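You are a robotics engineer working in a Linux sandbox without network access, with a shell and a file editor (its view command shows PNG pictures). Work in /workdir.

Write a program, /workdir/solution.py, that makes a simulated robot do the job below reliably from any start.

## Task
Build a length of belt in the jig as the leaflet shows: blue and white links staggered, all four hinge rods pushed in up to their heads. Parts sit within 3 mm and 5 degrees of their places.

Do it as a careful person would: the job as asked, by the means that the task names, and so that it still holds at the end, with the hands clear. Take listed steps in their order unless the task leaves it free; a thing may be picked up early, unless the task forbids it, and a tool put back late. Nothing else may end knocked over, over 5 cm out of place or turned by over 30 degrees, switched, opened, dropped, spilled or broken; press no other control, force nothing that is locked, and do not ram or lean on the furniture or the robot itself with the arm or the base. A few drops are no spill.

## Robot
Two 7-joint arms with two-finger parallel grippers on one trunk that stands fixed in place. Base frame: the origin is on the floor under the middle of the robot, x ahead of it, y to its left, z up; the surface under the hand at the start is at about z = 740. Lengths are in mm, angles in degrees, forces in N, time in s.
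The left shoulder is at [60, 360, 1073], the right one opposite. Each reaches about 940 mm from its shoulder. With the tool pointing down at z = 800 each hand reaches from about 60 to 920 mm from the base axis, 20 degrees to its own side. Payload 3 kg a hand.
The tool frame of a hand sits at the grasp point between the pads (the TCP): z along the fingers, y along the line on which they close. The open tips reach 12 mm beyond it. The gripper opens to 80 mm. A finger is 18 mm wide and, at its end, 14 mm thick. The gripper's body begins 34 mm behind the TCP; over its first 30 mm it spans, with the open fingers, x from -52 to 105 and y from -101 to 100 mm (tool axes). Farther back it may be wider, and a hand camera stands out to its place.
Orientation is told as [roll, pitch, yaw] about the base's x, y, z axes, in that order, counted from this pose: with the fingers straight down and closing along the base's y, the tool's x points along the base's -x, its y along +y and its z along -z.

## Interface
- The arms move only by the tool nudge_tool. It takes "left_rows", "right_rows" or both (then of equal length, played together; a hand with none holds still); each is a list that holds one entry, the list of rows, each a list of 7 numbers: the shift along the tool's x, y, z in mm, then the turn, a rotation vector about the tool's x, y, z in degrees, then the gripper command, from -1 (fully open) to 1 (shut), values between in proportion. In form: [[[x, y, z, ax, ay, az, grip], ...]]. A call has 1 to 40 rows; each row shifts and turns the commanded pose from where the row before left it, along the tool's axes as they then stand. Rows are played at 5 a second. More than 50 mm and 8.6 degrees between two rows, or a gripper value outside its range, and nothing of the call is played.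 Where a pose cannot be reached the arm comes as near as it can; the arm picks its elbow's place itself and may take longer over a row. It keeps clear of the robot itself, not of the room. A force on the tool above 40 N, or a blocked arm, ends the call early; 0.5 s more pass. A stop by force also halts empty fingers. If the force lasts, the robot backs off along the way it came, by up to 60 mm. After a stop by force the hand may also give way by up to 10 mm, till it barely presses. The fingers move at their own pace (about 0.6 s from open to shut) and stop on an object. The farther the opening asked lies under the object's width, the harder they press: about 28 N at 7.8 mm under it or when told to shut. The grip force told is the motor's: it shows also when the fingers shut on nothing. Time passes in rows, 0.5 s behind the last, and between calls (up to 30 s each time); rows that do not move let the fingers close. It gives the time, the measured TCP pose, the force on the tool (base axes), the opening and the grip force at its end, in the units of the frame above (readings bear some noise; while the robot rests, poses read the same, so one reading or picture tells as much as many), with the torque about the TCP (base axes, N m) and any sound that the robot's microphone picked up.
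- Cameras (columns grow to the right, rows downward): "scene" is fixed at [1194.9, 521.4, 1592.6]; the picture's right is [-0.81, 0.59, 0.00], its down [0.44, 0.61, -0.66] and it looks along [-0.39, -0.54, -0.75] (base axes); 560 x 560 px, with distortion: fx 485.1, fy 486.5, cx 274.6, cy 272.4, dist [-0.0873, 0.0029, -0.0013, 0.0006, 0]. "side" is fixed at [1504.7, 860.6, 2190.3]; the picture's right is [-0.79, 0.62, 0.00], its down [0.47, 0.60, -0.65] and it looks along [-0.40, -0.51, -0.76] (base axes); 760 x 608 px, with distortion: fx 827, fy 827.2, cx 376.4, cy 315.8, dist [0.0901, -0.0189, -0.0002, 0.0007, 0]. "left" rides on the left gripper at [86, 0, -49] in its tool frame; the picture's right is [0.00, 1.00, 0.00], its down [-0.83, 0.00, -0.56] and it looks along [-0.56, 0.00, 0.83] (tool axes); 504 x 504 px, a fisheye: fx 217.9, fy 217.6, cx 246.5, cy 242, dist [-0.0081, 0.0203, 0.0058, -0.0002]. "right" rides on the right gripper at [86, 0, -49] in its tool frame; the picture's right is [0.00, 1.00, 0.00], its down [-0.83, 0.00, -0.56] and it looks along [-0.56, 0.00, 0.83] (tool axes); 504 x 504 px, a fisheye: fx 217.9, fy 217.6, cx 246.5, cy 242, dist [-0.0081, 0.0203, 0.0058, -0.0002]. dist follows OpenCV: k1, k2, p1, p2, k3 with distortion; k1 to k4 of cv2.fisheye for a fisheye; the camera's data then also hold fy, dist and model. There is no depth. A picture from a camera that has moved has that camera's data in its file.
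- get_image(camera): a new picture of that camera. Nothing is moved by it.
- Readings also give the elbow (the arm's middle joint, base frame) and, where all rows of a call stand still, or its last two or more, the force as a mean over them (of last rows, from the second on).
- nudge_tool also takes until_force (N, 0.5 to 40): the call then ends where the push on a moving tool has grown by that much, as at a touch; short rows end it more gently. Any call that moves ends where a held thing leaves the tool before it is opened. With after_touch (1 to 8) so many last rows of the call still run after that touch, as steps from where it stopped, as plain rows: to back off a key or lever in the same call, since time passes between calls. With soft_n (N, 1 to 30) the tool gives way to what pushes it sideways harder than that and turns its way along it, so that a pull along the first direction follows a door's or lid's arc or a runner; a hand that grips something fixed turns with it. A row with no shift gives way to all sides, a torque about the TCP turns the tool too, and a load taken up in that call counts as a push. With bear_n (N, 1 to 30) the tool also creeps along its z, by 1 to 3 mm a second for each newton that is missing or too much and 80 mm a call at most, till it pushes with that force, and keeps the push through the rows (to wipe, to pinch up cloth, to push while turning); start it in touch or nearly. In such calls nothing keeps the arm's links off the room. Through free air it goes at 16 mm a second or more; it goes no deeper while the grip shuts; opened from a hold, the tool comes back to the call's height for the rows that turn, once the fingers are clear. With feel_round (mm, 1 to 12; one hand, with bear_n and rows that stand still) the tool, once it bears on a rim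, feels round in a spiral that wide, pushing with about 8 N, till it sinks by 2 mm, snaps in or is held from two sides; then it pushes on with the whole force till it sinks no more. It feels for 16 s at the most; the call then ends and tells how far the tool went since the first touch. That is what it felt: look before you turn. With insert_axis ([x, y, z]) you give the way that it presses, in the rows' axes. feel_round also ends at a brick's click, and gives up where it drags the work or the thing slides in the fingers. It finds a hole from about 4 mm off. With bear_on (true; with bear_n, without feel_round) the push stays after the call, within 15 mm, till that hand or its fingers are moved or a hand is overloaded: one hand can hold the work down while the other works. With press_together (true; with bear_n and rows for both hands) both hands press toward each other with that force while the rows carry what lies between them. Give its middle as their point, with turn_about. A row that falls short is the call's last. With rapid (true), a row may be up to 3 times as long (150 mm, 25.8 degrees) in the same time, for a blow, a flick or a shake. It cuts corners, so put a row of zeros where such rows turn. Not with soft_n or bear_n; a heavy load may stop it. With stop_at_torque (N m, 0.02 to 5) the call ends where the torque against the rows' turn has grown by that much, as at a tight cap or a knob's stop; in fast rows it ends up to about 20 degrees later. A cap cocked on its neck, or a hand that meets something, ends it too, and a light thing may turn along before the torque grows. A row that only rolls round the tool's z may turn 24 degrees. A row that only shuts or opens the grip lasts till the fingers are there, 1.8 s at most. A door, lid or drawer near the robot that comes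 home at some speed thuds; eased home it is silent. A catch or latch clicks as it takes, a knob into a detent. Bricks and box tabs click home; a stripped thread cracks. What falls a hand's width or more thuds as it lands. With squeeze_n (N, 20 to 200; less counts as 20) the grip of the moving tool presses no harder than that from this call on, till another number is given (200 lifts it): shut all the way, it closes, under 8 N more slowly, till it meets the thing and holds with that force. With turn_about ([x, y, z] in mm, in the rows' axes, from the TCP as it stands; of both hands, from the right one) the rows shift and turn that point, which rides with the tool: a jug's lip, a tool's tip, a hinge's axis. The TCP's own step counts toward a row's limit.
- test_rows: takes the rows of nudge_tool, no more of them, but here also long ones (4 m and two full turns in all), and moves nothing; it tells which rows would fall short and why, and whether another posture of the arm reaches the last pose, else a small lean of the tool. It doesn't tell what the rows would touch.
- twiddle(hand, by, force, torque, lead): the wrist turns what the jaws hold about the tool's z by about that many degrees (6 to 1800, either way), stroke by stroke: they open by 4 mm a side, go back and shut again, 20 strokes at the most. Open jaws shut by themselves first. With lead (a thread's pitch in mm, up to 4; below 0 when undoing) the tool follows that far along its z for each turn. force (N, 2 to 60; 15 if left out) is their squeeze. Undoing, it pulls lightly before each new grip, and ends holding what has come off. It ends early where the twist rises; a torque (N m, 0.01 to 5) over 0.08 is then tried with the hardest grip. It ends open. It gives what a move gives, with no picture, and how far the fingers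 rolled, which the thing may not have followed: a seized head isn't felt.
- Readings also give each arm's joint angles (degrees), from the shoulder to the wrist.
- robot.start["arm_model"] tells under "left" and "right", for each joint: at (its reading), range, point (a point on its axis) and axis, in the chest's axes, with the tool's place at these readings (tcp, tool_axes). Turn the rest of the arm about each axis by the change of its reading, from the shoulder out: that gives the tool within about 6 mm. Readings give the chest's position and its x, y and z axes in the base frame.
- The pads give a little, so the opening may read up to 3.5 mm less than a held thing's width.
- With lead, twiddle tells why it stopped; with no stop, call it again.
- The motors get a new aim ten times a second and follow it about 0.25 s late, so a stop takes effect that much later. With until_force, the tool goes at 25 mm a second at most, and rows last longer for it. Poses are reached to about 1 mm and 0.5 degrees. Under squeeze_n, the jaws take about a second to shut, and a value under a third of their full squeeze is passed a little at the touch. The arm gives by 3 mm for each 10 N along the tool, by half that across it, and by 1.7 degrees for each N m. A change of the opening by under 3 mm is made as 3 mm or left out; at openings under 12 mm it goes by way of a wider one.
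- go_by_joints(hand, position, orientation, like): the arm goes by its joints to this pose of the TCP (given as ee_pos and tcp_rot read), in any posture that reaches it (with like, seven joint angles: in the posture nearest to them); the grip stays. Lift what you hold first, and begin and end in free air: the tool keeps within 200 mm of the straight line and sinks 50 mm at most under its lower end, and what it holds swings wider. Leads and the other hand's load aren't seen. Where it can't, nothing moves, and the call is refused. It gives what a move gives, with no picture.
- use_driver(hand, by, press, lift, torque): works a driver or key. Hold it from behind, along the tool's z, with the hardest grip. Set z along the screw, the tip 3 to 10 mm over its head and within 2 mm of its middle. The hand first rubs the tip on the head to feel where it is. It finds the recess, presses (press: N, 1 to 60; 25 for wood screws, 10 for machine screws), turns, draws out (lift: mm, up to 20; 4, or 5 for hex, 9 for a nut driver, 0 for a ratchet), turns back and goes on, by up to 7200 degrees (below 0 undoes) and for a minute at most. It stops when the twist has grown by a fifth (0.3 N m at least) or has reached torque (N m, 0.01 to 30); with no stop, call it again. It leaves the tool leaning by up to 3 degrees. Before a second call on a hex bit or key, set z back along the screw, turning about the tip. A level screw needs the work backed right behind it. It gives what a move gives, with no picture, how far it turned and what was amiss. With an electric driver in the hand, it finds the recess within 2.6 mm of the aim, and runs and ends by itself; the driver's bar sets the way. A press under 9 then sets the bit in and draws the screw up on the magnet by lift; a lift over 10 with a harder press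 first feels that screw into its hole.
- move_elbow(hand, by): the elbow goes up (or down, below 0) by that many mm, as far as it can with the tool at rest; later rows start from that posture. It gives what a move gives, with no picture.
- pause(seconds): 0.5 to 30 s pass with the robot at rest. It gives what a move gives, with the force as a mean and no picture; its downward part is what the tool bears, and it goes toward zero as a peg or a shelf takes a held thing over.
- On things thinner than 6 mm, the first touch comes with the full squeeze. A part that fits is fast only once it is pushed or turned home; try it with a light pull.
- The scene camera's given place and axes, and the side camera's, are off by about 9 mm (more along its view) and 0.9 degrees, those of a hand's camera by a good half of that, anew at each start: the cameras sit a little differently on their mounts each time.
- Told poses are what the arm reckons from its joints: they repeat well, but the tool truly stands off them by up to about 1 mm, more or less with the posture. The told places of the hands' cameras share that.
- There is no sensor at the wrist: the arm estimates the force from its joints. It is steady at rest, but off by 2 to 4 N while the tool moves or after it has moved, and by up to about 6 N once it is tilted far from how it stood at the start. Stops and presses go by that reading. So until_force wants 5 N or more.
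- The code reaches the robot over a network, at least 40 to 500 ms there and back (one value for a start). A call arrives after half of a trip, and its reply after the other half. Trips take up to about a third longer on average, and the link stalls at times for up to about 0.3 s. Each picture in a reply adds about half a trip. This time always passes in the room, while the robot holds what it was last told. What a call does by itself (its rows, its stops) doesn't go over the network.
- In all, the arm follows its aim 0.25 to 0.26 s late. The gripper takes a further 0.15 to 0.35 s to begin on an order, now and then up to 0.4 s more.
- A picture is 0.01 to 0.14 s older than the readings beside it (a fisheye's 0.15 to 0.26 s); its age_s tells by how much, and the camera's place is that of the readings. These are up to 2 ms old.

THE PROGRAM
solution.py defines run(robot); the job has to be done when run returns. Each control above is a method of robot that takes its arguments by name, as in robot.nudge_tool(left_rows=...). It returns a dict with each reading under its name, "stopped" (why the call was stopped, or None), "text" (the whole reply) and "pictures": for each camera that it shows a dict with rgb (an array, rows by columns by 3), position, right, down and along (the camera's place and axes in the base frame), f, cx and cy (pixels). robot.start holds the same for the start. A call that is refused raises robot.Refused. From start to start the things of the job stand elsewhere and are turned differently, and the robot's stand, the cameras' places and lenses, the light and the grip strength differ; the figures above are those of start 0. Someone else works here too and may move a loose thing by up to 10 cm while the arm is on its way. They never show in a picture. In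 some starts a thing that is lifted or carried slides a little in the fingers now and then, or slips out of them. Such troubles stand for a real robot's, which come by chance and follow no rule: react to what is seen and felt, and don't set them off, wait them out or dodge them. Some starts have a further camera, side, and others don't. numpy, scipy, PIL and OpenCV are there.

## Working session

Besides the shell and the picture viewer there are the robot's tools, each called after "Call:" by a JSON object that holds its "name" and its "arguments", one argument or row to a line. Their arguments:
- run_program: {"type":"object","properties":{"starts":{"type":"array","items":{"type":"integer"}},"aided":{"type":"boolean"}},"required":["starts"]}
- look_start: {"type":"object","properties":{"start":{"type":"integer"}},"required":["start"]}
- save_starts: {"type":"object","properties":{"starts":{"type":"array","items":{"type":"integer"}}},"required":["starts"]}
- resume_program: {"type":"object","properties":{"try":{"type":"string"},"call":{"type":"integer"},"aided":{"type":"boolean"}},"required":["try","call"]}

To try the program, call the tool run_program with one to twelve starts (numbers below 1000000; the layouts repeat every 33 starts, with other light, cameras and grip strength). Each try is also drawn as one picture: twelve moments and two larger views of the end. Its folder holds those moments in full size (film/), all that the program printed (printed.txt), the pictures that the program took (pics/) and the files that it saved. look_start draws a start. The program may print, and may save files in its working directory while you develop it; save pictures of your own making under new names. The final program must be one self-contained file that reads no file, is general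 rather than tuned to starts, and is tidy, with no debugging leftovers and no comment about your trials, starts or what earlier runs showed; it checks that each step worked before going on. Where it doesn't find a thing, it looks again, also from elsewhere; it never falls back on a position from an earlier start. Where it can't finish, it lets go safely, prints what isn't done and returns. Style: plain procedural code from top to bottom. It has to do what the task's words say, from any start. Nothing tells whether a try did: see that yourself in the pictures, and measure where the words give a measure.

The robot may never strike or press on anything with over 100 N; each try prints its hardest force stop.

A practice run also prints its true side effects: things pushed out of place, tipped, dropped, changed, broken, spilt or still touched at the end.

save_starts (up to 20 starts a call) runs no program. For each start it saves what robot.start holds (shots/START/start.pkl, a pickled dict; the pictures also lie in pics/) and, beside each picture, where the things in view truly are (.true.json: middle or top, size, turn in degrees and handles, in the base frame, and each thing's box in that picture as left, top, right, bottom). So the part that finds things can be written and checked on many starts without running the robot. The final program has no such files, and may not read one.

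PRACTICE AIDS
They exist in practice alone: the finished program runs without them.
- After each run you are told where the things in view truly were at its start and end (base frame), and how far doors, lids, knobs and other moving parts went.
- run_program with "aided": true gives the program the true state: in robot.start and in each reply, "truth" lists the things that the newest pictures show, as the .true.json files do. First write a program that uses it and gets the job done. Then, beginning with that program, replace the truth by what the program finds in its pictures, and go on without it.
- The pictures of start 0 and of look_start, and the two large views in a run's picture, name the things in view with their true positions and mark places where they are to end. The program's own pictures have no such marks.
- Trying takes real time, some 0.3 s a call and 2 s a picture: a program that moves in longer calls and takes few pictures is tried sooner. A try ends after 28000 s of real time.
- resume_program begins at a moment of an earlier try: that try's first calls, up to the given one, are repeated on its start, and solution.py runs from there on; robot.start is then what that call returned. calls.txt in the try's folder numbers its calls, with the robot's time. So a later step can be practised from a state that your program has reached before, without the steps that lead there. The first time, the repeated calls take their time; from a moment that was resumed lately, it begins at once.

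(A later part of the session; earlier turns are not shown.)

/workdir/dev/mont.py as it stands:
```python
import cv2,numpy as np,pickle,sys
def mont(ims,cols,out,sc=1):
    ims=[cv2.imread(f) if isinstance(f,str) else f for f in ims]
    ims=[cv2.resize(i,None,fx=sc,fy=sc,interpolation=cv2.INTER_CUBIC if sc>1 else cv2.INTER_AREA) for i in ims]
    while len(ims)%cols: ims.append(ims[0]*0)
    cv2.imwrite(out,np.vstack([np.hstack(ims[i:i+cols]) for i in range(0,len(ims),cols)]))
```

```bash
cd /workdir; md5sum solution.py; ls runs/032_start427; grep -v -E "settled|stride|  jig|travel" runs/032_start427/log.txt | cut -c1-210 | head -150
```

```text
4f8f993b2269dbe105c1f250e52b0bc5  solution.py
calls.pkl
calls.txt
fallen.pkl
film
film.png
log.txt
pics
printed.txt
solution.py
views.pkl
86s c52 #10 l sighting [715.4 -132.3 773.7] 0.65
86s c52 #10 r sighting [703.7 -132.8 767.4] 0.71
86s c52 #10 l sighting [707.5 -126.3 783.0] 0.55
86s c52 #10 l sighting [710.3 -129.1 783.9] 0.57
86s c52 #10 r sighting [704.9 -132.2 764.7] 0.64
86s c52 #10 r sighting [705.3 -134.3 766.6] 0.63
86s c52 #10 r sighting [704.8 -129.1 768.3] 0.75
86s c52 #10 r sighting [710.8 -135.2 768.4] 0.84
86s c52 #10 r sighting [715.5 -128.0 768.4] 0.79
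86s c52 #10 l sighting [710.8 -129.3 779.7] 0.71
86s c52 #10 l sighting [711.2 -130.9 779.6] 0.67
86s c52 #10 l sighting [706.3 -130.8 779.0] 0.77
86s c52 #10  calibrated [-0.7 -7.6 7.4 -0.4 0.0 0.1 3.0 4.0 1.0 -0.2 0.1 0.3 710.2 -129.8 90.1] rms 1.17
86s c52 #10 l sighting [710.2 -129.7 769.4] 0.64
86s c52 #10 r sighting [709.1 -129.8 770.6] 0.71
86s c52 #10 l sighting [711.6 -131.2 767.8] 0.57
86s c52 #10 l sighting [709.9 -129.3 773.0] 0.57
86s c52 #10 r sighting [710.6 -128.9 767.8] 0.65
86s c52 #10 r sighting [710.8 -130.0 768.4] 0.63
86s c52 #10 r sighting [710.2 -129.5 770.1] 0.75
86s c52 #10 r sighting [710.3 -129.8 770.1] 0.84
86s c52 #10 r sighting [710.3 -129.5 770.1] 0.79
86s c52 #10 l sighting [709.9 -130.4 770.0] 0.71
86s c52 #10 l sighting [710.3 -129.9 770.0] 0.67
86s c52 #10 l sighting [710.0 -130.0 769.8] 0.77
86s c52 #10  calibrated [-0.5 -7.6 7.4 -0.4 -0.0 0.1 3.0 3.9 1.0 -0.2 0.1 0.3 710.2 -129.9 90.1] rms 0.91
86s c52 #10  leaflet [496.2 -160.3 740.0] 92.10
86s c52 #10  found blue [753.0 -302.7 740.0] 16.36 0.81
86s c52 #10  found blue [556.4 -160.3 740.0] 80.77 0.79
86s c52 #10  found blue [765.2 35.0 740.0] 1.18 0.72
86s c52 #10  found blue [672.9 -553.7 740.0] 87.16 0.58
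86s c52 #10  found rod [693.8 226.7 759.0] 127.43 0.65
86s c52 #10  found rod [721.0 247.1 759.1] 127.43 0.63
86s c52 #10  found rod [774.4 288.8 759.0] 127.59 0.62
86s c52 #10  found rod [747.7 268.0 759.1] 127.50 0.61
86s c52 #10  found white [885.7 -231.2 740.0] 9.70 0.75
86s c52 #10  found white [591.5 -300.9 740.0] 40.90 0.67
86s c52 #10  found white [737.1 -430.1 740.0] 1.45 0.64
86s c52 #10  found white [469.6 145.5 740.0] 19.25 0.61
86s c52 #10 l PLAN 0 blue [556.4 -160.3 740.0] cost 67.62 [0.0 0.0 -55.0] 0.00 to [597.8 66.0 740.0]
121s c56 #11 l close blue [556.3 -160.6 740.0] 80.67 moved 0.28 0.81 aslant [-0.1 0.0 -0.2] [-0.3 0.0 0.0] 0.81
126s c58 #11 l down 0.36 [-0.2 0.1 -0.3]
128s c59 #11 l gripped 5.40 41.00 [0.2, 0.6, 2.8]
136s c64 #12 l in hand blue [1.7 0.1 1.3] [0.3 1.1 0.2] 0.31 0.78
141s c66 #12 l set down blue [597.9 65.4 740.1] [195.4 112.0 -29.9]
145s c68 #12 r PLAN 0 blue [753.0 -302.7 740.0] cost 15.42 [0.0 0.0 0.0] 0.00 to [767.2 -154.8 770.0]
161s c77 #13 r close blue [725.2 -274.7 740.0] 13.17 moved 39.46 0.14 aslant [1.6 2.3 -0.9] [2.6 -3.8 0.7] 0.18
161s c77 #13 r FIND AGAIN blue [753.0 -302.7 740.0]
167s c81 #14  found blue [687.7 -279.9 740.0] 16.21 0.64
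167s c81 #14 r PLAN 0 blue [597.8 66.0 740.0] cost 15.25 [0.0 0.0 0.0] 0.00 to [767.2 -154.8 770.0]
177s c86 #15 r close blue [597.7 65.9 740.0] -135.11 moved 0.14 0.90 aslant [-0.1 0.0 -0.2] [0.1 0.1 -0.0] 0.90
182s c88 #15 r down 0.30 [0.2 0.2 0.1]
184s c89 #15 r gripped 5.10 41.20 [-0.4, -1.1, 0.5]
191s c94 #16 r in hand blue [-0.1 -0.1 -0.3] [0.0 0.1 -0.1] 0.83 0.83
202s c103 #17 r in hand blue [-0.0 0.0 0.0] [-0.0 0.0 0.0] 0.81 0.81
214s c110 #17 r lowered [-0.5 0.0 0.2] [1.7, -1.6, 1.6]
218s c113 #18 r SEAT 0 [-0.1 -0.3 -0.2] [-0.2 0.0 0.4] 0.89
218s c113 #18 r PLAN 1 white [591.5 -300.9 740.0] cost 12.68 [0.0 0.0 0.0] 0.00 to [767.1 -79.8 770.0]
225s c117 #19 r close white [590.5 -300.9 740.0] 40.58 moved 1.04 0.80 aslant [-0.1 -0.1 -0.1] [-0.2 0.7 -0.1] 0.83
230s c119 #19 r down 0.19 [-0.2 0.1 0.0]
232s c120 #19 r gripped 5.10 41.00 [0.0, -0.4, -0.7]
240s c126 #20 r in hand white [0.2 -0.0 -0.1] [0.2 0.0 0.2] 0.77 0.77
250s c134 #21 r in hand white [0.1 0.0 -0.0] [0.0 -0.0 0.1] 0.84 0.84
261s c141 #21 r lowered [-0.1 -0.0 0.5] [0.7, -0.6, -0.2]
265s c144 #22 r SEAT 1 [-0.5 -0.3 0.2] [-0.2 0.3 -0.4] 0.79
265s c144 #22 r PLAN 2 white [737.1 -430.1 740.0] cost 15.16 [0.0 0.0 0.0] 0.00 to [729.3 -179.8 770.0]
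272s c148 #23 r close white [736.2 -430.4 740.0] 1.19 moved 0.94 0.80 aslant [-0.3 0.0 0.4] [-0.0 -0.0 0.0] 0.81
277s c150 #23 r down 0.63 [0.5 -0.0 0.4]
279s c151 #23 r gripped 5.10 41.40 [2.2, -0.4, -1.6]
285s c155 #24 r in hand white [-0.9 -0.1 0.1] [0.1 0.4 -0.1] 0.81 0.81
290s c159 #25 r in hand white [0.1 0.0 -0.2] [0.1 0.0 0.1] 0.90 0.90
301s c166 #25 r lowered [-0.1 0.6 0.2] [1.0, -0.8, 0.3]
305s c169 #26 r SEAT 2 [0.2 0.1 0.0] [0.4 0.6 0.3] 0.81
305s c169 #26 r PLAN 3 blue [687.7 -279.9 740.0] cost 14.30 [0.0 0.0 0.0] 0.00 to [729.1 -104.8 770.0]
313s c173 #27 r close blue [687.8 -279.6 740.0] 16.20 moved 0.24 0.87 aslant [-0.1 -0.0 0.1] [0.0 0.1 0.0] 0.86
318s c175 #27 r down 0.32 [0.3 -0.1 0.1]
320s c176 #27 r gripped 5.10 41.40 [0.0, -0.4, -0.8]
327s c182 #28 r in hand blue [-0.6 -0.1 -0.1] [0.2 0.1 -0.0] 0.83 0.83
338s c191 #29 r in hand blue [-0.0 -0.0 -0.1] [-0.0 0.1 0.0] 0.80 0.80
350s c198 #29 r lowered [-0.7 -0.6 0.4] [0.2, -0.6, 0.1]
354s c201 #30 r SEAT 3 [-0.5 0.4 -0.1] [-0.3 0.1 -0.1] 0.88
354s c201 #30 r PLAN 4 blue [672.9 -553.7 740.0] cost 14.48 [0.0 0.0 0.0] 0.00 to [691.2 -154.9 770.0]
364s c206 #31 r close blue [671.8 -554.0 740.0] 87.16 moved 1.14 0.87 aslant [0.1 0.0 -0.3] [0.0 -0.1 0.0] 0.87
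369s c208 #31 r down 0.52 [0.5 0.0 0.1]
371s c209 #31 r gripped 5.10 40.80 [1.4, -0.9, -1.4]
374s call 211 NOTE stopped (right hand): the held thing left the tool; the commanded pose is now the measured one
376s c212 #31 r LOST blue [695.0 -229.3 804.3] [-99.5 15.3 34.3]
382s c214 #31 r FIND AGAIN blue [695.0 -229.3 804.3]
405s c227 #34 r FALLEN blue 0.44 [644.3 -296.1 752.7] 91.05 35.82
555s c300 #46 r PLAN 4 blue [765.2 35.0 740.0] cost 45.40 [0.0 9.0 0.0] 0.00 to [691.2 -154.9 770.0]
566s c305 #47 r close blue [765.8 35.2 740.0] 1.01 moved 0.54 0.84 aslant [0.0 0.2 -0.0] [0.4 -0.1 -0.1] 0.86
571s c307 #47 r down 0.78 [0.3 0.6 -0.4]
573s c308 #47 r gripped 5.40 40.80 [1.3, 0.1, -1.2]
580s c313 #48 r in hand blue [0.5 -0.1 0.6] [-0.0 -0.2 0.0] 0.82 0.82
585s c317 #49 r in hand blue [-0.1 -0.0 -0.0] [0.1 0.2 -0.0] 0.85 0.85
591s c319 #49 r lowered [0.2 0.0 0.2] [1.7, -0.7, 3.0]
595s c322 #50 r SEAT 4 [-0.1 -0.0 -0.1] [-0.6 0.3 0.2] 0.84
595s c322 #50 l PLAN 5 white [469.6 145.5 740.0] cost 19.00 [0.0 0.0 0.0] 0.00 to [691.1 -79.9 770.0]
610s c331 #51 l close white [469.9 146.3 740.0] 17.38 moved 1.86 0.78 aslant [-0.3 0.1 0.3] [0.2 0.4 0.1] 0.77
615s c333 #51 l down 0.49 [0.3 -0.4 0.1]
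617s c334 #51 l gripped 5.10 41.30 [1.3, 0.0, 1.5]
624s c339 #52 l in hand white [-0.6 0.0 0.2] [-0.0 0.1 0.1] 0.79 0.79
633s c346 #53 l in hand white [-0.1 0.0 0.1] [0.0 0.1 0.0] 0.81 0.81
642s c351 #53 l lowered [0.5 -0.7 0.4] [1.4, 0.9, 2.3]
646s c354 #54 l SEAT 5 [-0.8 -0.5 0.5] [-0.1 -0.4 0.0] 0.81
646s c354 #54 r PLAN 6 white [885.7 -231.2 740.0] cost 42.03 [0.0 24.0 0.0] 0.00 to [653.3 -180.0 770.0]
665s c363 #55 r close white [885.8 -231.1 740.0] 9.64 moved 0.17 0.84 aslant [0.4 -0.2 0.9] [-0.7 -0.4 0.2] 0.87
670s c365 #55 r down 0.32 [-0.2 0.1 -0.2]
672s c366 #55 r gripped 5.10 41.50 [0.6, -2.5, -0.7]
682s c373 #56 r in hand white [-0.6 -0.2 1.0] [-0.6 1.0 -0.1] 0.89 0.89
693s c382 #57 r in hand white [0.1 -0.1 -0.4] [-0.3 0.2 -0.2] 0.91 0.91
705s c389 #57 r lowered [-0.4 -0.4 1.0] [0.8, -0.1, 3.5]
709s c392 #58 r SEAT 6 [-0.8 0.7 0.6] [1.1 0.6 0.6] 0.83
722s c400 #59  found rod [721.7 247.0 759.0] 127.39 0.46
722s c400 #59  found rod [775.0 288.1 759.0] 127.16 0.44
722s c400 #59  found rod [748.5 266.6 759.0] 127.32 0.40
722s c400 #59  found rod [695.2 225.9 759.0] 127.63 0.39
853s c479 #73 r FALLEN blue 0.37 [738.9 -155.0 798.1] 89.68 48.78
895s c487 #74  found rod [694.4 226.8 759.0] 127.36 0.54
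895s c487 #74  found rod [775.6 288.4 759.0] 128.13 0.37
895s c487 #74  found rod [720.9 246.7 759.0] 127.31 0.37
895s c487 #74  found rod [747.5 268.0 759.0] 127.21 0.35
1033s c569 #88 l FALLEN blue 0.33 [754.2 -154.5 779.9] 90.75 1.17
1071s c574 #89  found rod [693.2 226.3 759.0] 127.48 0.48
1071s c574 #89  found rod [720.1 246.8 759.0] 127.19 0.43
1071s c574 #89  found rod [774.3 288.5 759.0] 128.16 0.39
1071s c574 #89  found rod [747.4 267.4 759.0] 127.13 0.36
1204s c653 #103 r FALLEN blue 0.38 [738.9 -155.4 798.2] 89.65 49.01
1246s c661 #104  found rod [774.2 287.9 759.0] 128.32 0.44
1246s c661 #104  found rod [693.6 226.5 759.0] 127.19 0.36
1246s c661 #104  found rod [720.7 247.3 759.0] 127.29 0.33
1246s c661 #104  found rod [747.1 268.5 759.0] 127.24 0.30
1384s c743 #118 l FALLEN blue 0.31 [768.8 -118.9 787.8] 90.67 61.21
```

View /workdir/runs/032_start427/film.png

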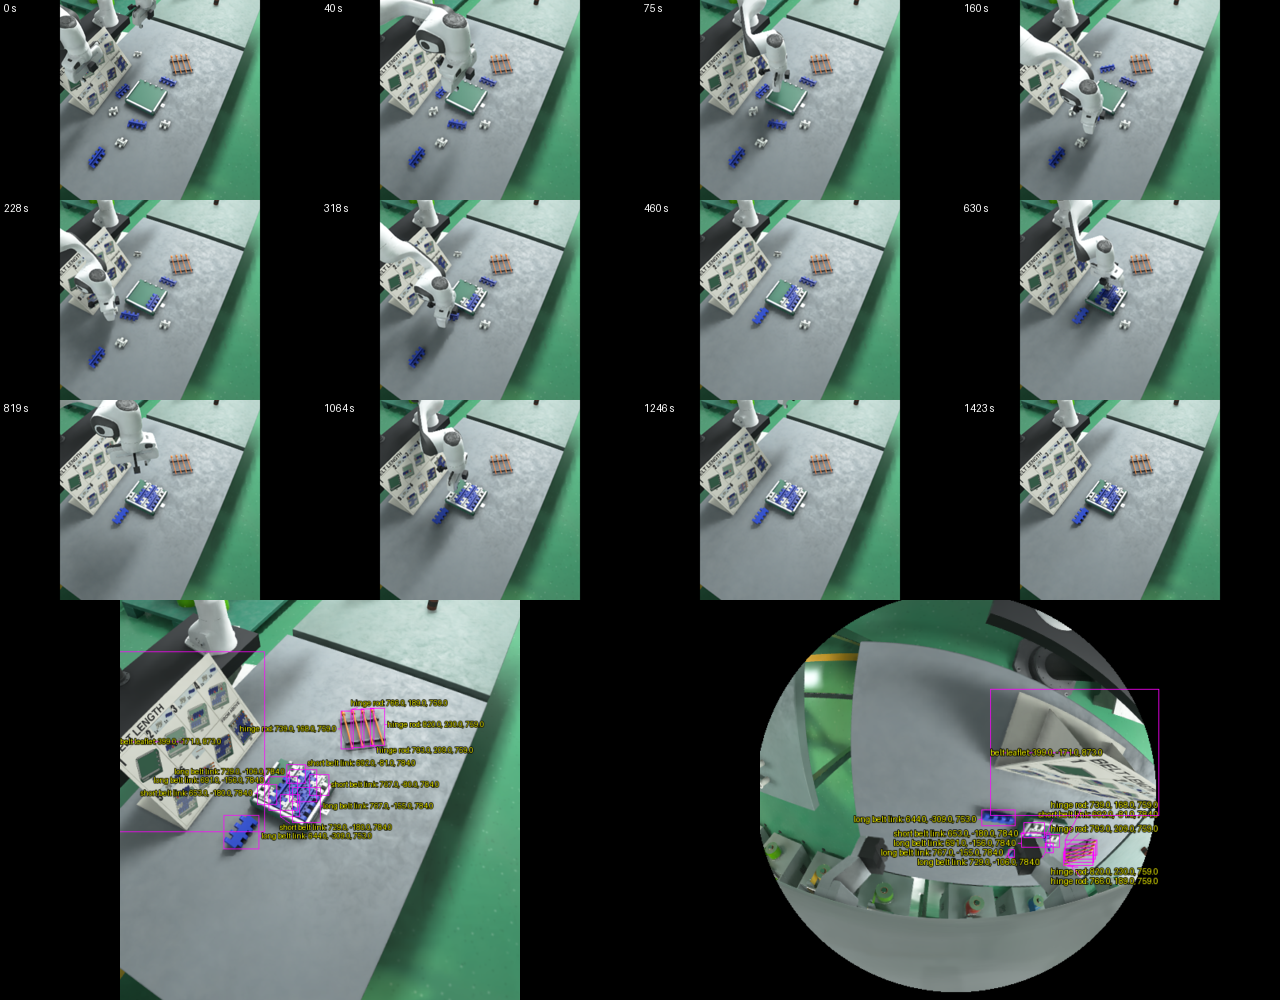

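```bash
cd /workdir; for s in 307 313 104 106; do echo == $s; grep -E "TESTDROOP|LEVELLED|eye over|in hand rod|threading|NOT IN|STOP|LOST|NOTE" runs/032_start$s/log.txt | awk '/TESTDROOP/{p=1} p' | cut -c1-130 | grep -v "in hand rod \[-\?0\.[0-9] -\?0\.[0-9] -\?0\.[0-9]\] \[-\?0.0 -\?0.0" | sed 's/ #[0-9]*//'; done
```

```text
== 307
440s c290 r TESTDROOP 0 -14.00 -26.00 0.00
460s c303 r in hand rod [0.6 0.1 -0.6] [0.0 -12.0 -0.1] 0.51 0.51
0s c303 r eye over rod [105.3 -3.7 13.8]
463s c305 r LEVELLED 15.24 [0.1 -15.3 -0.2] [1.1, -0.8, 2.1] 11.10
488s c328 r STOP stopped in row 7 (right hand): the force on the tool changed by as muc [603.4 -198.2 781.5] [602.5 -112.9 781
488s c328 r threading (0, 0) 145.34 [145.3 1.0 -0.0] [1.0, -0.5, -1.3]
488s c328 r NOT IN False
0s c330 r eye over rod [100.2 -3.3 34.9]
506s c338 r threading (0, 0) 60.62 [59.5 -0.3 0.2] [0.7, -0.7, -0.2]
533s c353 r TESTDROOP 1 -14.00 -29.00 0.00
554s c366 r in hand rod [0.3 0.2 -0.4] [0.1 -14.6 -0.4] 0.55 0.55
0s c366 r eye over rod [106.0 -3.2 8.8]
558s c368 r LEVELLED 15.24 [0.3 -15.1 -0.1] [1.0, -0.4, 2.2] 11.10
560s c370 r in hand rod [0.1 0.1 0.2] [0.0 -1.4 -0.2] 0.76 0.76
582s c385 r threading (0, 0) 62.45 [58.4 0.4 -1.8] [1.9, -1.4, 0.5]
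609s c400 r TESTDROOP 2 -14.00 -23.00 0.00
628s c413 r in hand rod [1.0 0.1 -0.1] [0.0 -9.0 -0.2] 0.57 0.57
0s c413 r eye over rod [103.9 -3.4 18.9]
0s c416 r eye over rod [103.6 -2.9 18.6]
643s c420 r threading (0, 0) 61.64 [58.5 -0.6 -0.2] [0.5, -1.1, 0.1]
665s c431 r TESTDROOP 3 -8.00 -31.00 0.00
686s c445 r in hand rod [0.3 -0.0 -0.4] [0.0 -20.3 -0.0] 0.21 0.23
689s c447 r LEVELLED 16.72 [0.0 -16.5 -0.2] [0.5, -2.1, 3.2] 11.10
691s c449 r in hand rod [1.1 0.1 -0.6] [0.0 -1.5 -0.8] 0.82 0.82
710s c460 r threading (0, 0) 62.23 [61.3 -1.8 0.2] [0.8, -2.7, 0.3]
== 313
479s c330 l TESTDROOP 0 -14.00 -26.00 0.00
502s c346 l in hand rod [0.5 -0.3 -0.5] [0.0 -12.2 -0.1] 0.46 0.46
0s c346 l eye over rod [98.5 1.1 10.4]
505s c348 l LEVELLED 15.24 [0.0 -15.0 0.0] [-1.5, -0.4, 2.2] 11.10
507s c350 l in hand rod [0.6 -0.2 0.0] [0.0 -1.4 -0.1] 0.70 0.70
526s c362 l threading (0, 0) 62.58 [57.6 0.1 -0.9] [-0.2, -1.0, -0.1]
552s c377 l TESTDROOP 1 -14.00 -29.00 0.00
571s c390 l in hand rod [1.6 -0.3 -0.8] [0.0 -14.1 -0.0] 0.71 0.71
0s c390 l eye over rod [97.8 0.9 7.6]
574s c392 l LEVELLED 15.24 [-0.1 -14.9 0.1] [-1.3, 0.1, 1.9] 11.10
576s c394 l in hand rod [1.8 -0.3 -0.8] [0.0 -1.6 -0.1] 0.72 0.72
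591s c402 l threading (0, 0) 61.76 [58.5 -0.3 -0.9] [0.2, 1.2, -0.8]
617s c417 l TESTDROOP 2 -14.00 -22.95 0.64
637s c430 l in hand rod [-0.4 -0.3 0.4] [-0.1 -8.8 0.9] 0.43 0.42
0s c430 l eye over rod [98.5 2.6 14.9]
640s c432 l LEVELLED 15.32 [0.0 -15.1 0.1] [-0.1, 0.6, 0.0] 11.30
642s c434 l in hand rod [0.3 -0.2 1.0] [-0.0 -1.4 0.7] 0.61 0.61
666s c451 l threading (0, 0) 61.39 [59.2 0.8 -0.8] [0.8, 0.8, 0.5]
686s c462 l TESTDROOP 3 -14.00 -30.59 23.75
704s c474 l in hand rod [0.4 -0.1 -0.2] [-0.1 -13.2 0.9] 0.45 0.45
0s c474 l eye over rod [98.6 5.5 7.5]
708s c476 l LEVELLED 15.59 [0.1 -15.2 0.1] [0.5, 1.8, 1.8] 11.10
710s c478 l in hand rod [1.5 -0.4 0.4] [-0.0 -1.5 0.9] 0.71 0.71
729s c490 l threading (0, 0) 62.05 [58.6 1.1 -1.0] [2.0, 1.0, -0.6]
== 104
497s c326 r TESTDROOP 0 -14.00 -26.00 0.00
515s c338 r in hand rod [0.8 0.1 -0.4] [-0.0 -10.0 0.4] 0.53 0.53
0s c338 r eye over rod [94.0 0.5 8.7]
519s c340 r LEVELLED 15.24 [-0.0 -15.1 -0.1] [0.7, -1.3, 2.1] 11.00
524s c346 r in hand rod [0.5 -0.0 0.2] [0.0 -1.1 -0.1] 0.60 0.60
541s c355 r threading (0, 0) 62.11 [59.5 -0.3 2.0] [1.1, -1.0, 0.3]
568s c370 r TESTDROOP 1 -14.00 -29.00 0.00
586s c382 r in hand rod [4.7 0.0 1.2] [-0.0 -10.5 0.0] 0.42 0.57
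0s c382 r eye over rod [90.0 1.2 7.1]
590s c384 r LEVELLED 15.24 [0.1 -14.8 -0.1] [0.4, -1.9, 2.4] 11.20
591s c386 r in hand rod [0.7 0.3 -0.0] [-0.0 -1.5 0.1] 0.54 0.54
611s c398 r threading (0, 0) 61.51 [59.4 -0.1 -1.4] [0.0, -3.0, 4.5]
638s c413 r TESTDROOP 2 -14.00 -23.00 0.00
657s c425 r in hand rod [2.7 0.0 -0.0] [-0.0 -8.8 0.4] 0.44 0.56
0s c425 r eye over rod [91.9 0.6 10.6]
660s c427 r LEVELLED 15.24 [0.2 -15.2 0.1] [1.6, -1.7, 2.0] 11.00
662s c429 r in hand rod [1.0 -0.0 -0.5] [0.0 -0.0 -0.2] 0.55 0.55
686s c445 r threading (0, 0) 60.64 [59.5 -0.4 0.2] [0.9, -0.8, 0.9]
707s c456 r TESTDROOP 3 -14.00 -31.00 10.43
724s c467 r in hand rod [0.9 0.0 0.3] [-0.0 -9.8 0.1] 0.55 0.55
0s c467 r eye over rod [93.8 1.1 8.4]
728s c469 r LEVELLED 15.24 [-0.0 -14.9 -0.2] [0.8, -0.8, 1.7] 11.00
730s c471 r in hand rod [0.7 -0.0 0.0] [0.0 -1.1 -0.2] 0.64 0.64
754s c487 r threading (0, 0) 61.95 [59.0 0.3 1.7] [1.9, -2.4, -0.7]
== 106
770s c441 l TESTDROOP 0 -14.00 -26.00 0.00
797s c456 l in hand rod [5.1 -0.2 1.5] [-0.0 -12.3 0.3] 0.35 0.52
0s c456 l eye over rod [92.8 0.7 10.9]
801s c458 l LEVELLED 15.24 [-0.1 -14.9 0.1] [-1.1, 0.9, 2.1] 11.10
803s c460 l in hand rod [-0.0 0.0 0.1] [-0.0 -1.1 -0.4] 0.60 0.60
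828s c475 l threading (0, 0) 61.66 [59.5 0.2 1.6] [-1.5, 1.1, -0.2]
860s c494 l TESTDROOP 1 -14.00 -29.00 0.47
879s c506 l in hand rod [5.3 -0.1 2.4] [0.0 -14.1 -0.0] 0.32 0.73
0s c506 l eye over rod [92.5 1.2 7.1]
882s c508 l LEVELLED 15.24 [-0.3 -15.0 0.1] [-0.7, 0.3, 1.3] 11.10
884s c510 l in hand rod [0.9 -0.1 1.2] [0.0 -1.4 -0.2] 0.57 0.57
902s c519 l threading (0, 0) 62.15 [58.5 -0.9 -1.2] [-0.4, 1.6, 2.9]
930s c534 l TESTDROOP 2 -14.00 -23.00 0.00
949s c546 l in hand rod [0.2 0.0 0.0] [0.0 -8.9 -0.4] 0.46 0.46
0s c546 l eye over rod [97.0 1.8 17.0]
0s c554 l eye over rod [96.8 1.7 17.1]
976s c563 l threading (0, 0) 61.92 [58.3 -0.4 -0.7] [-2.2, 1.9, 1.2]
999s c574 l TESTDROOP 3 -14.00 -31.00 0.00
1017s c585 l in hand rod [0.6 -0.1 -0.2] [-0.0 -14.1 0.1] 0.49 0.49
0s c585 l eye over rod [97.7 1.0 8.5]
1021s c587 l LEVELLED 15.24 [-0.1 -14.8 0.2] [-0.1, 0.2, 1.2] 11.10
1023s c589 l in hand rod [0.4 -0.0 0.2] [0.0 -1.2 -0.3] 0.70 0.70
1048s c605 l threading (0, 0) 61.26 [59.4 -0.0 1.1] [-1.2, 2.2, 0.1]
```

```bash
cd /workdir; sed -n 165,182p dev/p1_vision.py; sed -n 395,455p dev/p1_vision.py; sed -n 510,540p dev/p1_vision.py; grep -H "LOST" runs/*/log.txt | sed 's/runs.//; s/.log.txt//' | cut -c1-110 | awk -F: '{print $1}' | uniq -c | tr '\n' ' '
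```

```text
    stand = np.array(corners + [(-210, 193, 0), (210, 193, 0)], float)
    return make_shape([], outline, [stand - (0, -1, 1)], step=6)


# The poses in which a white link may lie after a fall; each counts as a kind of link.
OVERTURNED = {"on end": frame((10, 0, 24.55), (0, -90, 0)),
              "on back": frame((0, 0, 23.9), (0, -144, 0)) @ flat(0, 0, 0, 90),
              "on rib": frame((0, 0, 27.4), (0, -180, 0)) @ flat(0, 0, 0, 90)}
CELLS = {"blue": 4, "white": 2, **dict.fromkeys(OVERTURNED, 2)}     # knuckles on each side of a link
SHAPES = {"jig": jig_shape(), "rod": rod_shape(), "leaflet": leaflet_shape(),
          **{kind: link_shape(cells, OVERTURNED.get(kind, frame())) for kind, cells in CELLS.items()}}
# The points on which a part may come to rest.
FEET = {kind: [(side * x, side * y, 0) for side in (-1, 1) for end in 12.5 * cells - 6.25 - 25 * np.arange(cells)
               for x, y in ((end, 19), (end, 7), (end - 12.5, 7))] for kind, cells in CELLS.items()}
FEET["rod"] = [(4, 0, -6), (-4, 0, -6)] + [(x, 0, -3) for x in range(-150, -10, 4)]


def gripper_planes(opening):
        green = seen & (colours[..., 1] > 1.15 * colours[..., 0]) & (colours[..., 1] > 1.05 * colours[..., 2])
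        green = cv2.morphologyEx(green.astype(np.uint8), cv2.MORPH_OPEN, np.ones((9, 9), np.uint8))
        for points in patches(green, 12000, 45000):
            (x, y), sides, angle = cv2.minAreaRect(points.astype(np.float32))
            if max(sides) < 260:
                poses = [flat(x, y, TABLE + JIG_HEIGHT, angle + quarter + a)
                         for quarter in (0, 90, 180, 270) for a in (-4, -2, 0, 2, 4)]
                for _, pose in search([view], "jig", poses, 24, 2)[:6]:
                    found.append(fit([view], "jig", pose, (5, 5, 3, 0.3, 0.3, 5)))
    return max(found, key=lambda entry: entry[1], default=(None, 0.0))


def find_leaflet(views, jig):
    """The leaflet stands behind the jig and faces it."""
    poses = [flat(*place(jig, (0, 250, 0))[:2], TABLE, yaw_of(jig) + a) for a in range(-30, 31, 2)]
    _, pose = search(views, "leaflet", poses, 168, 6, 2.5)[0]
    return search(views, "leaflet", [pose @ flat(0, 0, 0, a) for a in np.arange(-3, 3.1, 0.5)], 12, 2)[0][1]


def tinted(colours, seen, kind):
    """Where the map has the colour of this kind of part."""
    red, green, blue = colours.transpose(2, 0, 1)
    if kind == "blue":
        return seen & (blue > 1.4 * red) & (blue > 1.25 * green)
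    if kind == "rod":
        return seen & (red > 1.5 * blue) & (red > 1.2 * green)
    grey = np.where(seen, colours.min(2), 1)
    ground = cv2.medianBlur(np.clip(80 * grey, 0, 255).astype(np.uint8), 51) / 80
    busy = cv2.morphologyEx(grey, cv2.MORPH_GRADIENT, np.ones((7, 7), np.uint8))
    bluish = cv2.dilate(tinted(colours, seen, "blue").astype(np.uint8), np.ones((7, 7), np.uint8)) > 0
    return seen & (grey > 1.06 * ground) & (busy > 0.25 * ground) & ~bluish


def best_fit(views, kind, poses, radius, others, freedom=LEVEL, tries=3):
    """Searches about the poses, then fits the most promising ones; gives the best pose and its quality."""
    distance = min(norm(view["eye"][:3, 3] - poses[0][:3, 3]) for view in views)
    step = max(distance / 150, radius / 14)
    found = search(views, kind, poses, radius, step, 1.0 if step * 150 < 1.3 * distance else 2.0, others)
    return max((fit(views, kind, pose, freedom, others) for _, pose in found[:tries]), key=lambda entry: entry[1])


def find_links(view, kind, height, others):
    """The links of this kind that stand at this height, each with the quality of its fit."""
    coloured = tinted(*from_above(view, height + 13, others), kind)
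    density = cv2.GaussianBlur(coloured.astype(np.float32), (0, 0), 4 + 1.5 * CELLS[kind])
    peaks = (density > 0.12) & (density == cv2.dilate(density, np.ones((21, 21), np.uint8)))
    peaks &= norm(MAP - view["eye"][:2, 3], axis=2) < 420
    yaws = range(0, 360 if kind in OVERTURNED else 180, 9)
    found = [best_fit([view], kind, [flat(*spot, height, yaw) for yaw in yaws], 20, others)
             for spot in MAP[peaks][np.argsort(-density[peaks])[:10]]]
    return [(pose, quality) for pose, quality in found
            if quality > 0.5 and in_sight(view, place(pose, SHAPES[kind]["points"][::9]), others).mean() > 0.75]


def find_overturned(views, others):
    """The white links that seem to lie overturned on the bench or in the jig: each one's kind, pose and quality."""
    return [(kind, *fit(views, kind, pose, LEVEL, others))
            for view, kind, height in itertools.product(views, OVERTURNED, (TABLE, TABLE + JIG_HEIGHT))
            for pose, _ in find_links(view, kind, height, others)]




def find_fallen(views, kind, middle, ground, others):
    """A part that has come to rest on other things near this point, level or aslant; and the quality of its fit."""
    if kind == "rod":
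        yaws, origin, freedom = range(0, 360, 4), flat(ROD_TIP / 2, 0, 0), TUMBLING
        leans = [[(0, pitch, 0) for pitch in pitches] for pitches in ((0, 6, -6), (12, -12, 18, -18, 24, -24))]
    else:
        yaws, origin, freedom = range(0, 180, 9), frame(), LOOSE
        leans = [[(x, y, 0) for x in range(-48, 49, 12) for y in range(-48, 49, 12) if low <= np.hypot(x, y) < high]
                 for low, high in ((0, 1), (1, 20), (20, 40), (40, 50))]
    tiles = [middle[:2] + (x, y) for x in (-54, 0, 54) for y in (-54, 0, 54)]
    best = (None, 0.0)
    for turns in leans:
        poses = [flat(*tile, TABLE + JIG_HEIGHT, yaw) @ frame(turn=turn) @ origin
                 for tile in tiles for yaw in yaws for turn in turns]
        for _, pose in search(views, kind, poses, 27, 3, 2.0, (), ground)[:12]:
            nearby = [pose @ inv(origin) @ flat(0, 0, up, yaw * yaws.step) @ origin
                      for up in (0, -3) for yaw in (0, -0.3, 0.3)]
            pose, _ = best_fit(views, kind, nearby, 4, (), freedom, 1)
            if kind == "rod":
                pose = slid_along(views, pose)
            feet = place(pose, FEET[kind])
            if (sample(ground, on_map(feet[None]))[0] > feet[:, 2] + 5).mean() < 0.25:
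                best = max(best, fit(views, kind, pose, freedom, others), key=lambda entry: entry[1])
        if best[1] > 0.68:
            break
    return best
      1 010_start49       1 010_start52       1 013_start104       1 013_start106       4 013_start112       1 013_start122       2 017_start136       2 017_start141       2 017_start142       3 017_start147       1 017_start149       5 018_start133       6 018_start138       4 018_start144       5 018_start157       6 019_start133       3 019_start138       4 019_start141       5 019_start157      15 020_start133       8 020_start134      11 020_start138      18 020_start144      14 021_start133       5 021_start138       1 022_start133       3 029_start193       3 030_start317       2 032_start104       1 032_start318       1 032_start427 
```

```bash
cd /workdir; grep -n -B6 -A6 "STOP" runs/032_start313/log.txt | grep -v "changed by as" | cut -c1-220 | head -40; for s in 305 32 318; do echo == $s $(grep -c LEVELLED runs/032_start$s/log.txt) $(grep -c "NOT IN" runs/032_start$s/log.txt); done; for d in 010_start49 010_start52 013_start104 013_start106 013_start112 013_start122 030_start317 032_start104 032_start318; do echo $d; grep -A3 -E " LOST " runs/$d/log.txt | grep -E "LOST" | cut -c1-100; done; cat > /tmp/m.py <<'E'
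import sys,glob,json,cv2,numpy as np
sys.path.insert(0,'dev')
from mont import mont
fs=sorted(glob.glob('runs/032_start427/pics/*.png'))
print(len(fs),[f.split('/')[-1] for f in fs[30:38]])
mont(fs[32:38],3,'/tmp/a.png',1)
E
python3 /tmp/m.py
```

```text
220-388s c258 #36 r   jig [-0.2 -0.2 0.1] [0.1 -0.0 -0.0] 0.73
221-392s c261 #36 r settled 0 [-0.0 0.2 0.0] [-0.0 -0.1 0.2] aim [0.0 0.0 0.0]
222-392s c262 #37 r in hand white [0.2 0.1 -0.3] [0.4 0.1 -0.2] 0.77 0.77
223-392s c262 #37 r   jig [0.2 -0.2 0.2] [0.0 -0.0 0.0] 0.80
224-397s c266 #37 r settled 3 [0.0 0.0 0.2] [-0.1 -0.0 0.2] aim [-0.1 -0.4 -0.2]
225-399s c267 #37 r lowered [-0.4 -0.1 0.4] [-0.8, 2.1, 1.4]
226:400s c268 #37 r STOP stopped in row 1 (right hand): the force on the tool passed its limit  [690.9 70.3 798.9] [691.2 70.2 798.6] [-0.8, 2.0, -1.2]
227-402s c270 #38 r   jig [-0.0 -0.2 0.1] [0.1 -0.1 -0.1] 0.76
228-402s c270 #38 r SEAT 5 [-0.3 0.3 0.3] [-0.0 -0.1 0.0] 0.75
229-402s c270 #38 r PLAN 6 white [875.7 -377.3 740.0] cost 56.22 [0.0 -24.0 0.0] 0.00 to [653.1 -30.0 770.0]
230-402s c270 #38 r travel [875.7 -377.3 815.9] 63.15 rows 22 top 843.90 swing 0 lift 0 berth 16
231-406s c272 #38 r   stride 0 16 21 [-0.1 -0.5 -0.1] [-0.1 0.2 0.1 -0.4 0.1 0.4 -0.2] 
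232-407s c273 #38 r   stride 16 21 21 [-0.4 0.1 0.2] [-1.5 -0.1 2.9 0.4 -2.9 -0.6 0.9] 
== 305 3 0
== 32 4 0
== 318 3 0
010_start49
399s c210 #42 r LOST white [827.5 -373.7 779.1] [-394.0 -117.1 9.1]
010_start52
228s c102 #22 l LOST white [612.3 263.7 777.4] [-333.7 -127.8 7.4]
013_start104
112s c61 #11 l LOST blue [439.4 -3.6 772.9] [33.2 -200.7 2.9]
013_start106
306s c186 #27 l LOST blue [650.1 107.6 790.1] [137.7 10.6 20.1]
013_start112
831s c639 #115 l LOST blue [490.1 -240.8 783.2] [221.2 -199.2 13.2]
979s c739 #131 l LOST blue [581.2 -145.2 799.8] [125.3 -108.4 29.8]
2961s c2377 #333 r LOST blue [522.1 -131.2 772.7] [111.4 -167.6 2.7]
4309s c3507 #467 r LOST blue [605.2 -188.2 785.5] [168.2 -84.2 15.5]
013_start122
162s c82 #13 r LOST blue [603.3 -273.4 775.6] [-143.3 56.9 5.6]
030_start317
394s c220 #29 l LOST blue [642.7 203.6 772.7] [-173.7 2.5 2.7]
424s c236 #31 l LOST blue [647.7 159.9 802.9] [-129.9 7.6 32.9]
452s c251 #33 l LOST blue [646.9 172.8 791.7] [-142.9 6.8 21.7]
032_start104
163s c92 #15 l LOST white [635.1 128.5 802.3] [-99.1 -5.1 32.3]
325s c203 #29 l LOST blue [714.3 422.1 772.9] [-392.8 74.0 2.9]
032_start318
134s c66 #11 r LOST blue [447.0 141.4 773.4] [-111.3 -193.0 3.4]
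122 ['204_right.png', '214_right.png', '224_right.png', '235_right.png', '240_right.png', '253_right.png', '258_right.png', '263_right.png']
```

View /tmp/a.png

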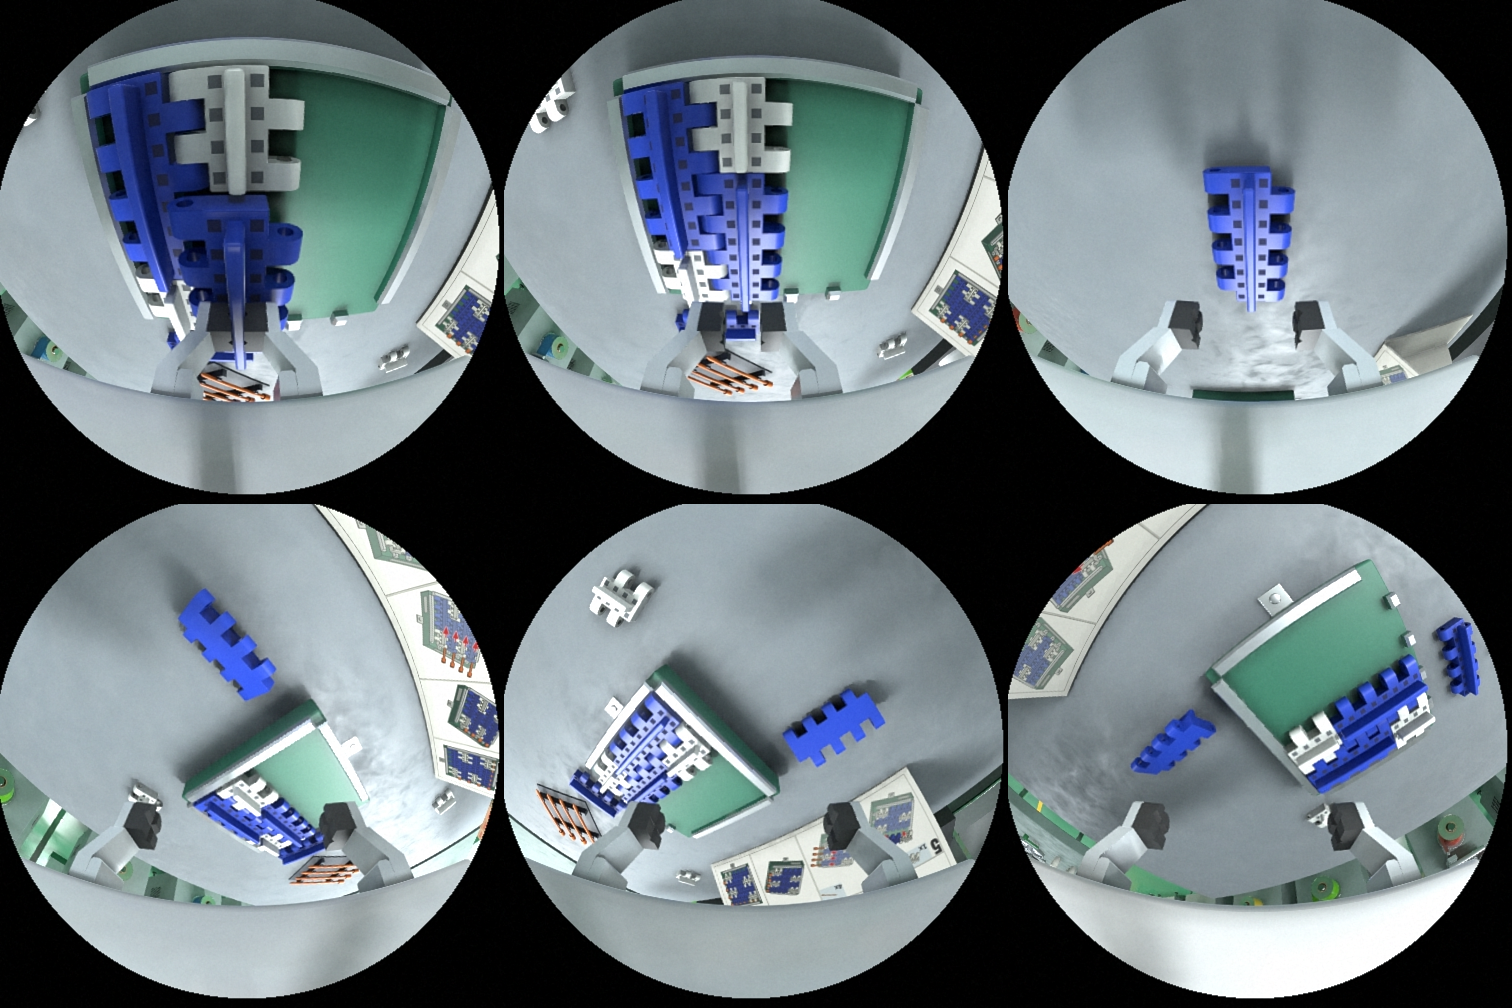

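```bash
cd /workdir; grep -n '"white"\|"blue"\|OVERTURNED' dev/p[1-4]*.py | cut -c1-190; sed -n 205,245p dev/p1_vision.py; cat dev/off.py; cat dev/h_over.py
```

```text
dev/p1_vision.py:28:LINK_PLACES = [("blue", -25, -57), ("white", 50, -57), ("white", -50, -19), ("blue", 25, -19),
dev/p1_vision.py:29:               ("blue", -25, 19), ("white", 50, 19), ("white", -50, 57), ("blue", 25, 57)]
dev/p1_vision.py:170:OVERTURNED = {"on end": frame((10, 0, 24.55), (0, -90, 0)),
dev/p1_vision.py:173:CELLS = {"blue": 4, "white": 2, **dict.fromkeys(OVERTURNED, 2)}     # knuckles on each side of a link
dev/p1_vision.py:175:          **{kind: link_shape(cells, OVERTURNED.get(kind, frame())) for kind, cells in CELLS.items()}}
dev/p1_vision.py:417:    if kind == "blue":
dev/p1_vision.py:424:    bluish = cv2.dilate(tinted(colours, seen, "blue").astype(np.uint8), np.ones((7, 7), np.uint8)) > 0
dev/p1_vision.py:442:    yaws = range(0, 360 if kind in OVERTURNED else 180, 9)
dev/p1_vision.py:452:            for view, kind, height in itertools.product(views, OVERTURNED, (TABLE, TABLE + JIG_HEIGHT))
dev/p2_arm.py:20:BOUNDS = {"blue": box(-50, 50, -26, 26, 0, 28), "white": box(-25, 25, -26, 26, 0, 28),
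dev/p2_arm.py:270:    skews = (0, 20, -20, 38, -38, 55, -55) + ((70, -70) if kind == "white" else ())
dev/p2_arm.py:331:    plans = (righting_grips if kind in OVERTURNED else awkward_grips)(kind, link, solids)[:12]
dev/p3_robot.py:253:    return "white" if part.kind in OVERTURNED else part.kind
dev/p3_robot.py:261:    return [kind for kind in ("blue", "rod", "white") if known.count(kind) < needed.count(kind)]
dev/p4_task.py:6:GRIP_WIDTHS = {"blue": (3.5, 9), "white": (3.5, 9), "on end": (3.5, 9), "on back": (45, 52), "on rib": (45, 52),
dev/p4_task.py:30:        finds = find_overturned(views, others) if kind == "white" else []
dev/p4_task.py:34:        FALLEN.append(dict(views=[view["number"] for view in views], kind='white' if kind in OVERTURNED else kind, middle=middle, others=others, rests=cell.rests, call=len(
dev/p4_task.py:84:    settle(cell, hand, start @ flat(0, 0, 35 if part.kind in OVERTURNED else 19) @ plan.grip, 0.7)
dev/p4_task.py:133:    upright = part.kind not in OVERTURNED
dev/p4_task.py:219:        astray = part.kind in OVERTURNED or (fallen and part.kind != kind)
    rows, columns = view["image"].shape[:2]
    return ((np.hypot(spots[..., 0] - view["cx"], spots[..., 1] - view["cy"]) < 0.48 * columns)
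            & (spots.min(-1) > 4) & (spots.max(-1) < rows - 5))


def sample(image, spots, how=cv2.INTER_LINEAR):
    spots = spots.astype(np.float32)
    return cv2.remap(image, spots[..., 0], spots[..., 1], how)


def layer(view, kind):
    """The picture in which a thing's edges are sought: for a rod, one that shows only what is orange."""
    if kind != "rod":
        return view["image"]
    if "orange" not in view:
        red, green, _ = view["image"].transpose(2, 0, 1)
        balance = np.median((red / (green + 1))[green > 50])
        orange = np.clip(red - balance * green, 0, 3 * (255 - green))      # over-exposed white has no colour
        view["orange"] = np.dstack([orange] * 3).astype(np.float32)
    return view["orange"]


def hidden(planes, points, eye, grow=0.0):
    """Which of the points the solids hide from the eye."""
    start = heights(planes, points) - grow
    slope = heights(planes, eye) - grow - start
    cross = -start / np.where(abs(slope) < 1e-9, 1e-9, slope)
    enter = np.maximum(np.where(slope < 0, cross, 0).max(-1), 0)
    leave = np.minimum(np.where(slope >= 0, cross, 1).min(-1), 1)
    return (leave > enter).any(-1)


def in_sight(view, points, others=()):
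    """Which points are in the picture, and hidden neither by the gripper nor by the other things."""
    seen = in_picture(view, pixels(view, place(inv(view["eye"]), points)))
    screens = [(view["gripper"], view["tool"])] + [(SHAPES[kind]["planes"], pose) for kind, pose in others]
    for planes, pose in screens:
        back = inv(pose)
        seen[seen] = ~hidden(planes, place(back, points[seen]), place(back, view["eye"][:3, 3]), 0.3)
    return seen

import sys,pickle,json,glob,time
from p1_vision import *
from mont import mont
def toolpose(r,h):
    M=np.eye(4); M[:3,:3]=Rotation.from_euler('xyz',r[h+'_tcp_rot'],degrees=True).as_matrix()@np.diag([-1.,1,-1]); M[:3,3]=r[h+'_ee_pos']; return M
def mkview(p,r,h):
    E=np.eye(4); E[:3,:3]=Rotation.from_matrix(np.array([p['right'],p['down'],p['along']]).T).as_matrix(); E[:3,3]=p['position']
    return dict(p,image=p['rgb'].astype(np.float32),eye=E,tool=toolpose(r,h),gripper=gripper_planes(r[h+'_opening']),fields={},hand=h)
def startviews(s):
    d=pickle.load(open(f'/workdir/shots/{s}/start.pkl','rb')); return [mkview(d['pictures'][h],d,h) for h in HANDS]
def truth(s):
    th={}
    for f in glob.glob(f'/workdir/shots/{s}/pics/*.true.json'):
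        for t in json.load(open(f))['things']: th[(t['name'],tuple(t['centre']))]=t
    return list(th.values())
def draw(view,things,sc=2,others=()):
    img=cv2.resize(np.clip(view['image'],0,255).astype(np.uint8),None,fx=sc,fy=sc,interpolation=cv2.INTER_CUBIC)
    for kind,pose in things:
        i=visible_edges(view,kind,pose,others); uv=(pixels(view,place(inv(view['eye'])@pose,SHAPES[kind]['points'][i]))+.5)*sc-.5
        for u in uv: cv2.circle(img,(int(round(u[0]*16)),int(round(u[1]*16))),12,(255,0,0),-1,cv2.LINE_AA,4)
    return img[::-1,::-1,::-1].copy()


# test hook: lets white links fall on the jig's edge
RNG = np.random.default_rng(0)
DROPS = {}
real_lay, real_bearings = lay_link, get_bearings


def get_bearings(cell):
    global RNG
    RNG = np.random.default_rng(int(abs(cell.reading["left_ee_pos"][0] * 1000 + cell.reading["pictures"]["left"]["rgb"].sum() % 997)))
    return real_bearings(cell)


def lay_link(cell, hand, part, end):
    k = len(cell.laid)
    if part.kind == "white" and DROPS.get(k, 0) < 2:
        DROPS[k] = DROPS.get(k, 0) + 1
        for t in range(300):
            goal = end @ flat(0, 0, 0, RNG.uniform(-90, 90))
            out, along = RNG.uniform(0, 10), RNG.uniform(-80, 80)
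            goal[:3, 3] = place(cell.jig, [(-87 - out, along, 36), (86 + out, along, 36), (along, -95 - out, 36)][RNG.integers(3)])
            if effort(hand, [goal @ part.grip], obstacles(cell, part))[0] < 40:
                break
        if carry(cell, hand, part, goal, [goal]):
            log(cell, hand, "TESTDROP", part.kind, place(inv(cell.jig), goal[:3, 3]))
            set_fingers(cell, hand, 30)
            rise(cell, hand, 25)
            set_fingers(cell, hand, 0)
    return real_lay(cell, hand, part, end)


def start_rod(cell, y):
    cell.gaps[y] = 0
    return True
```

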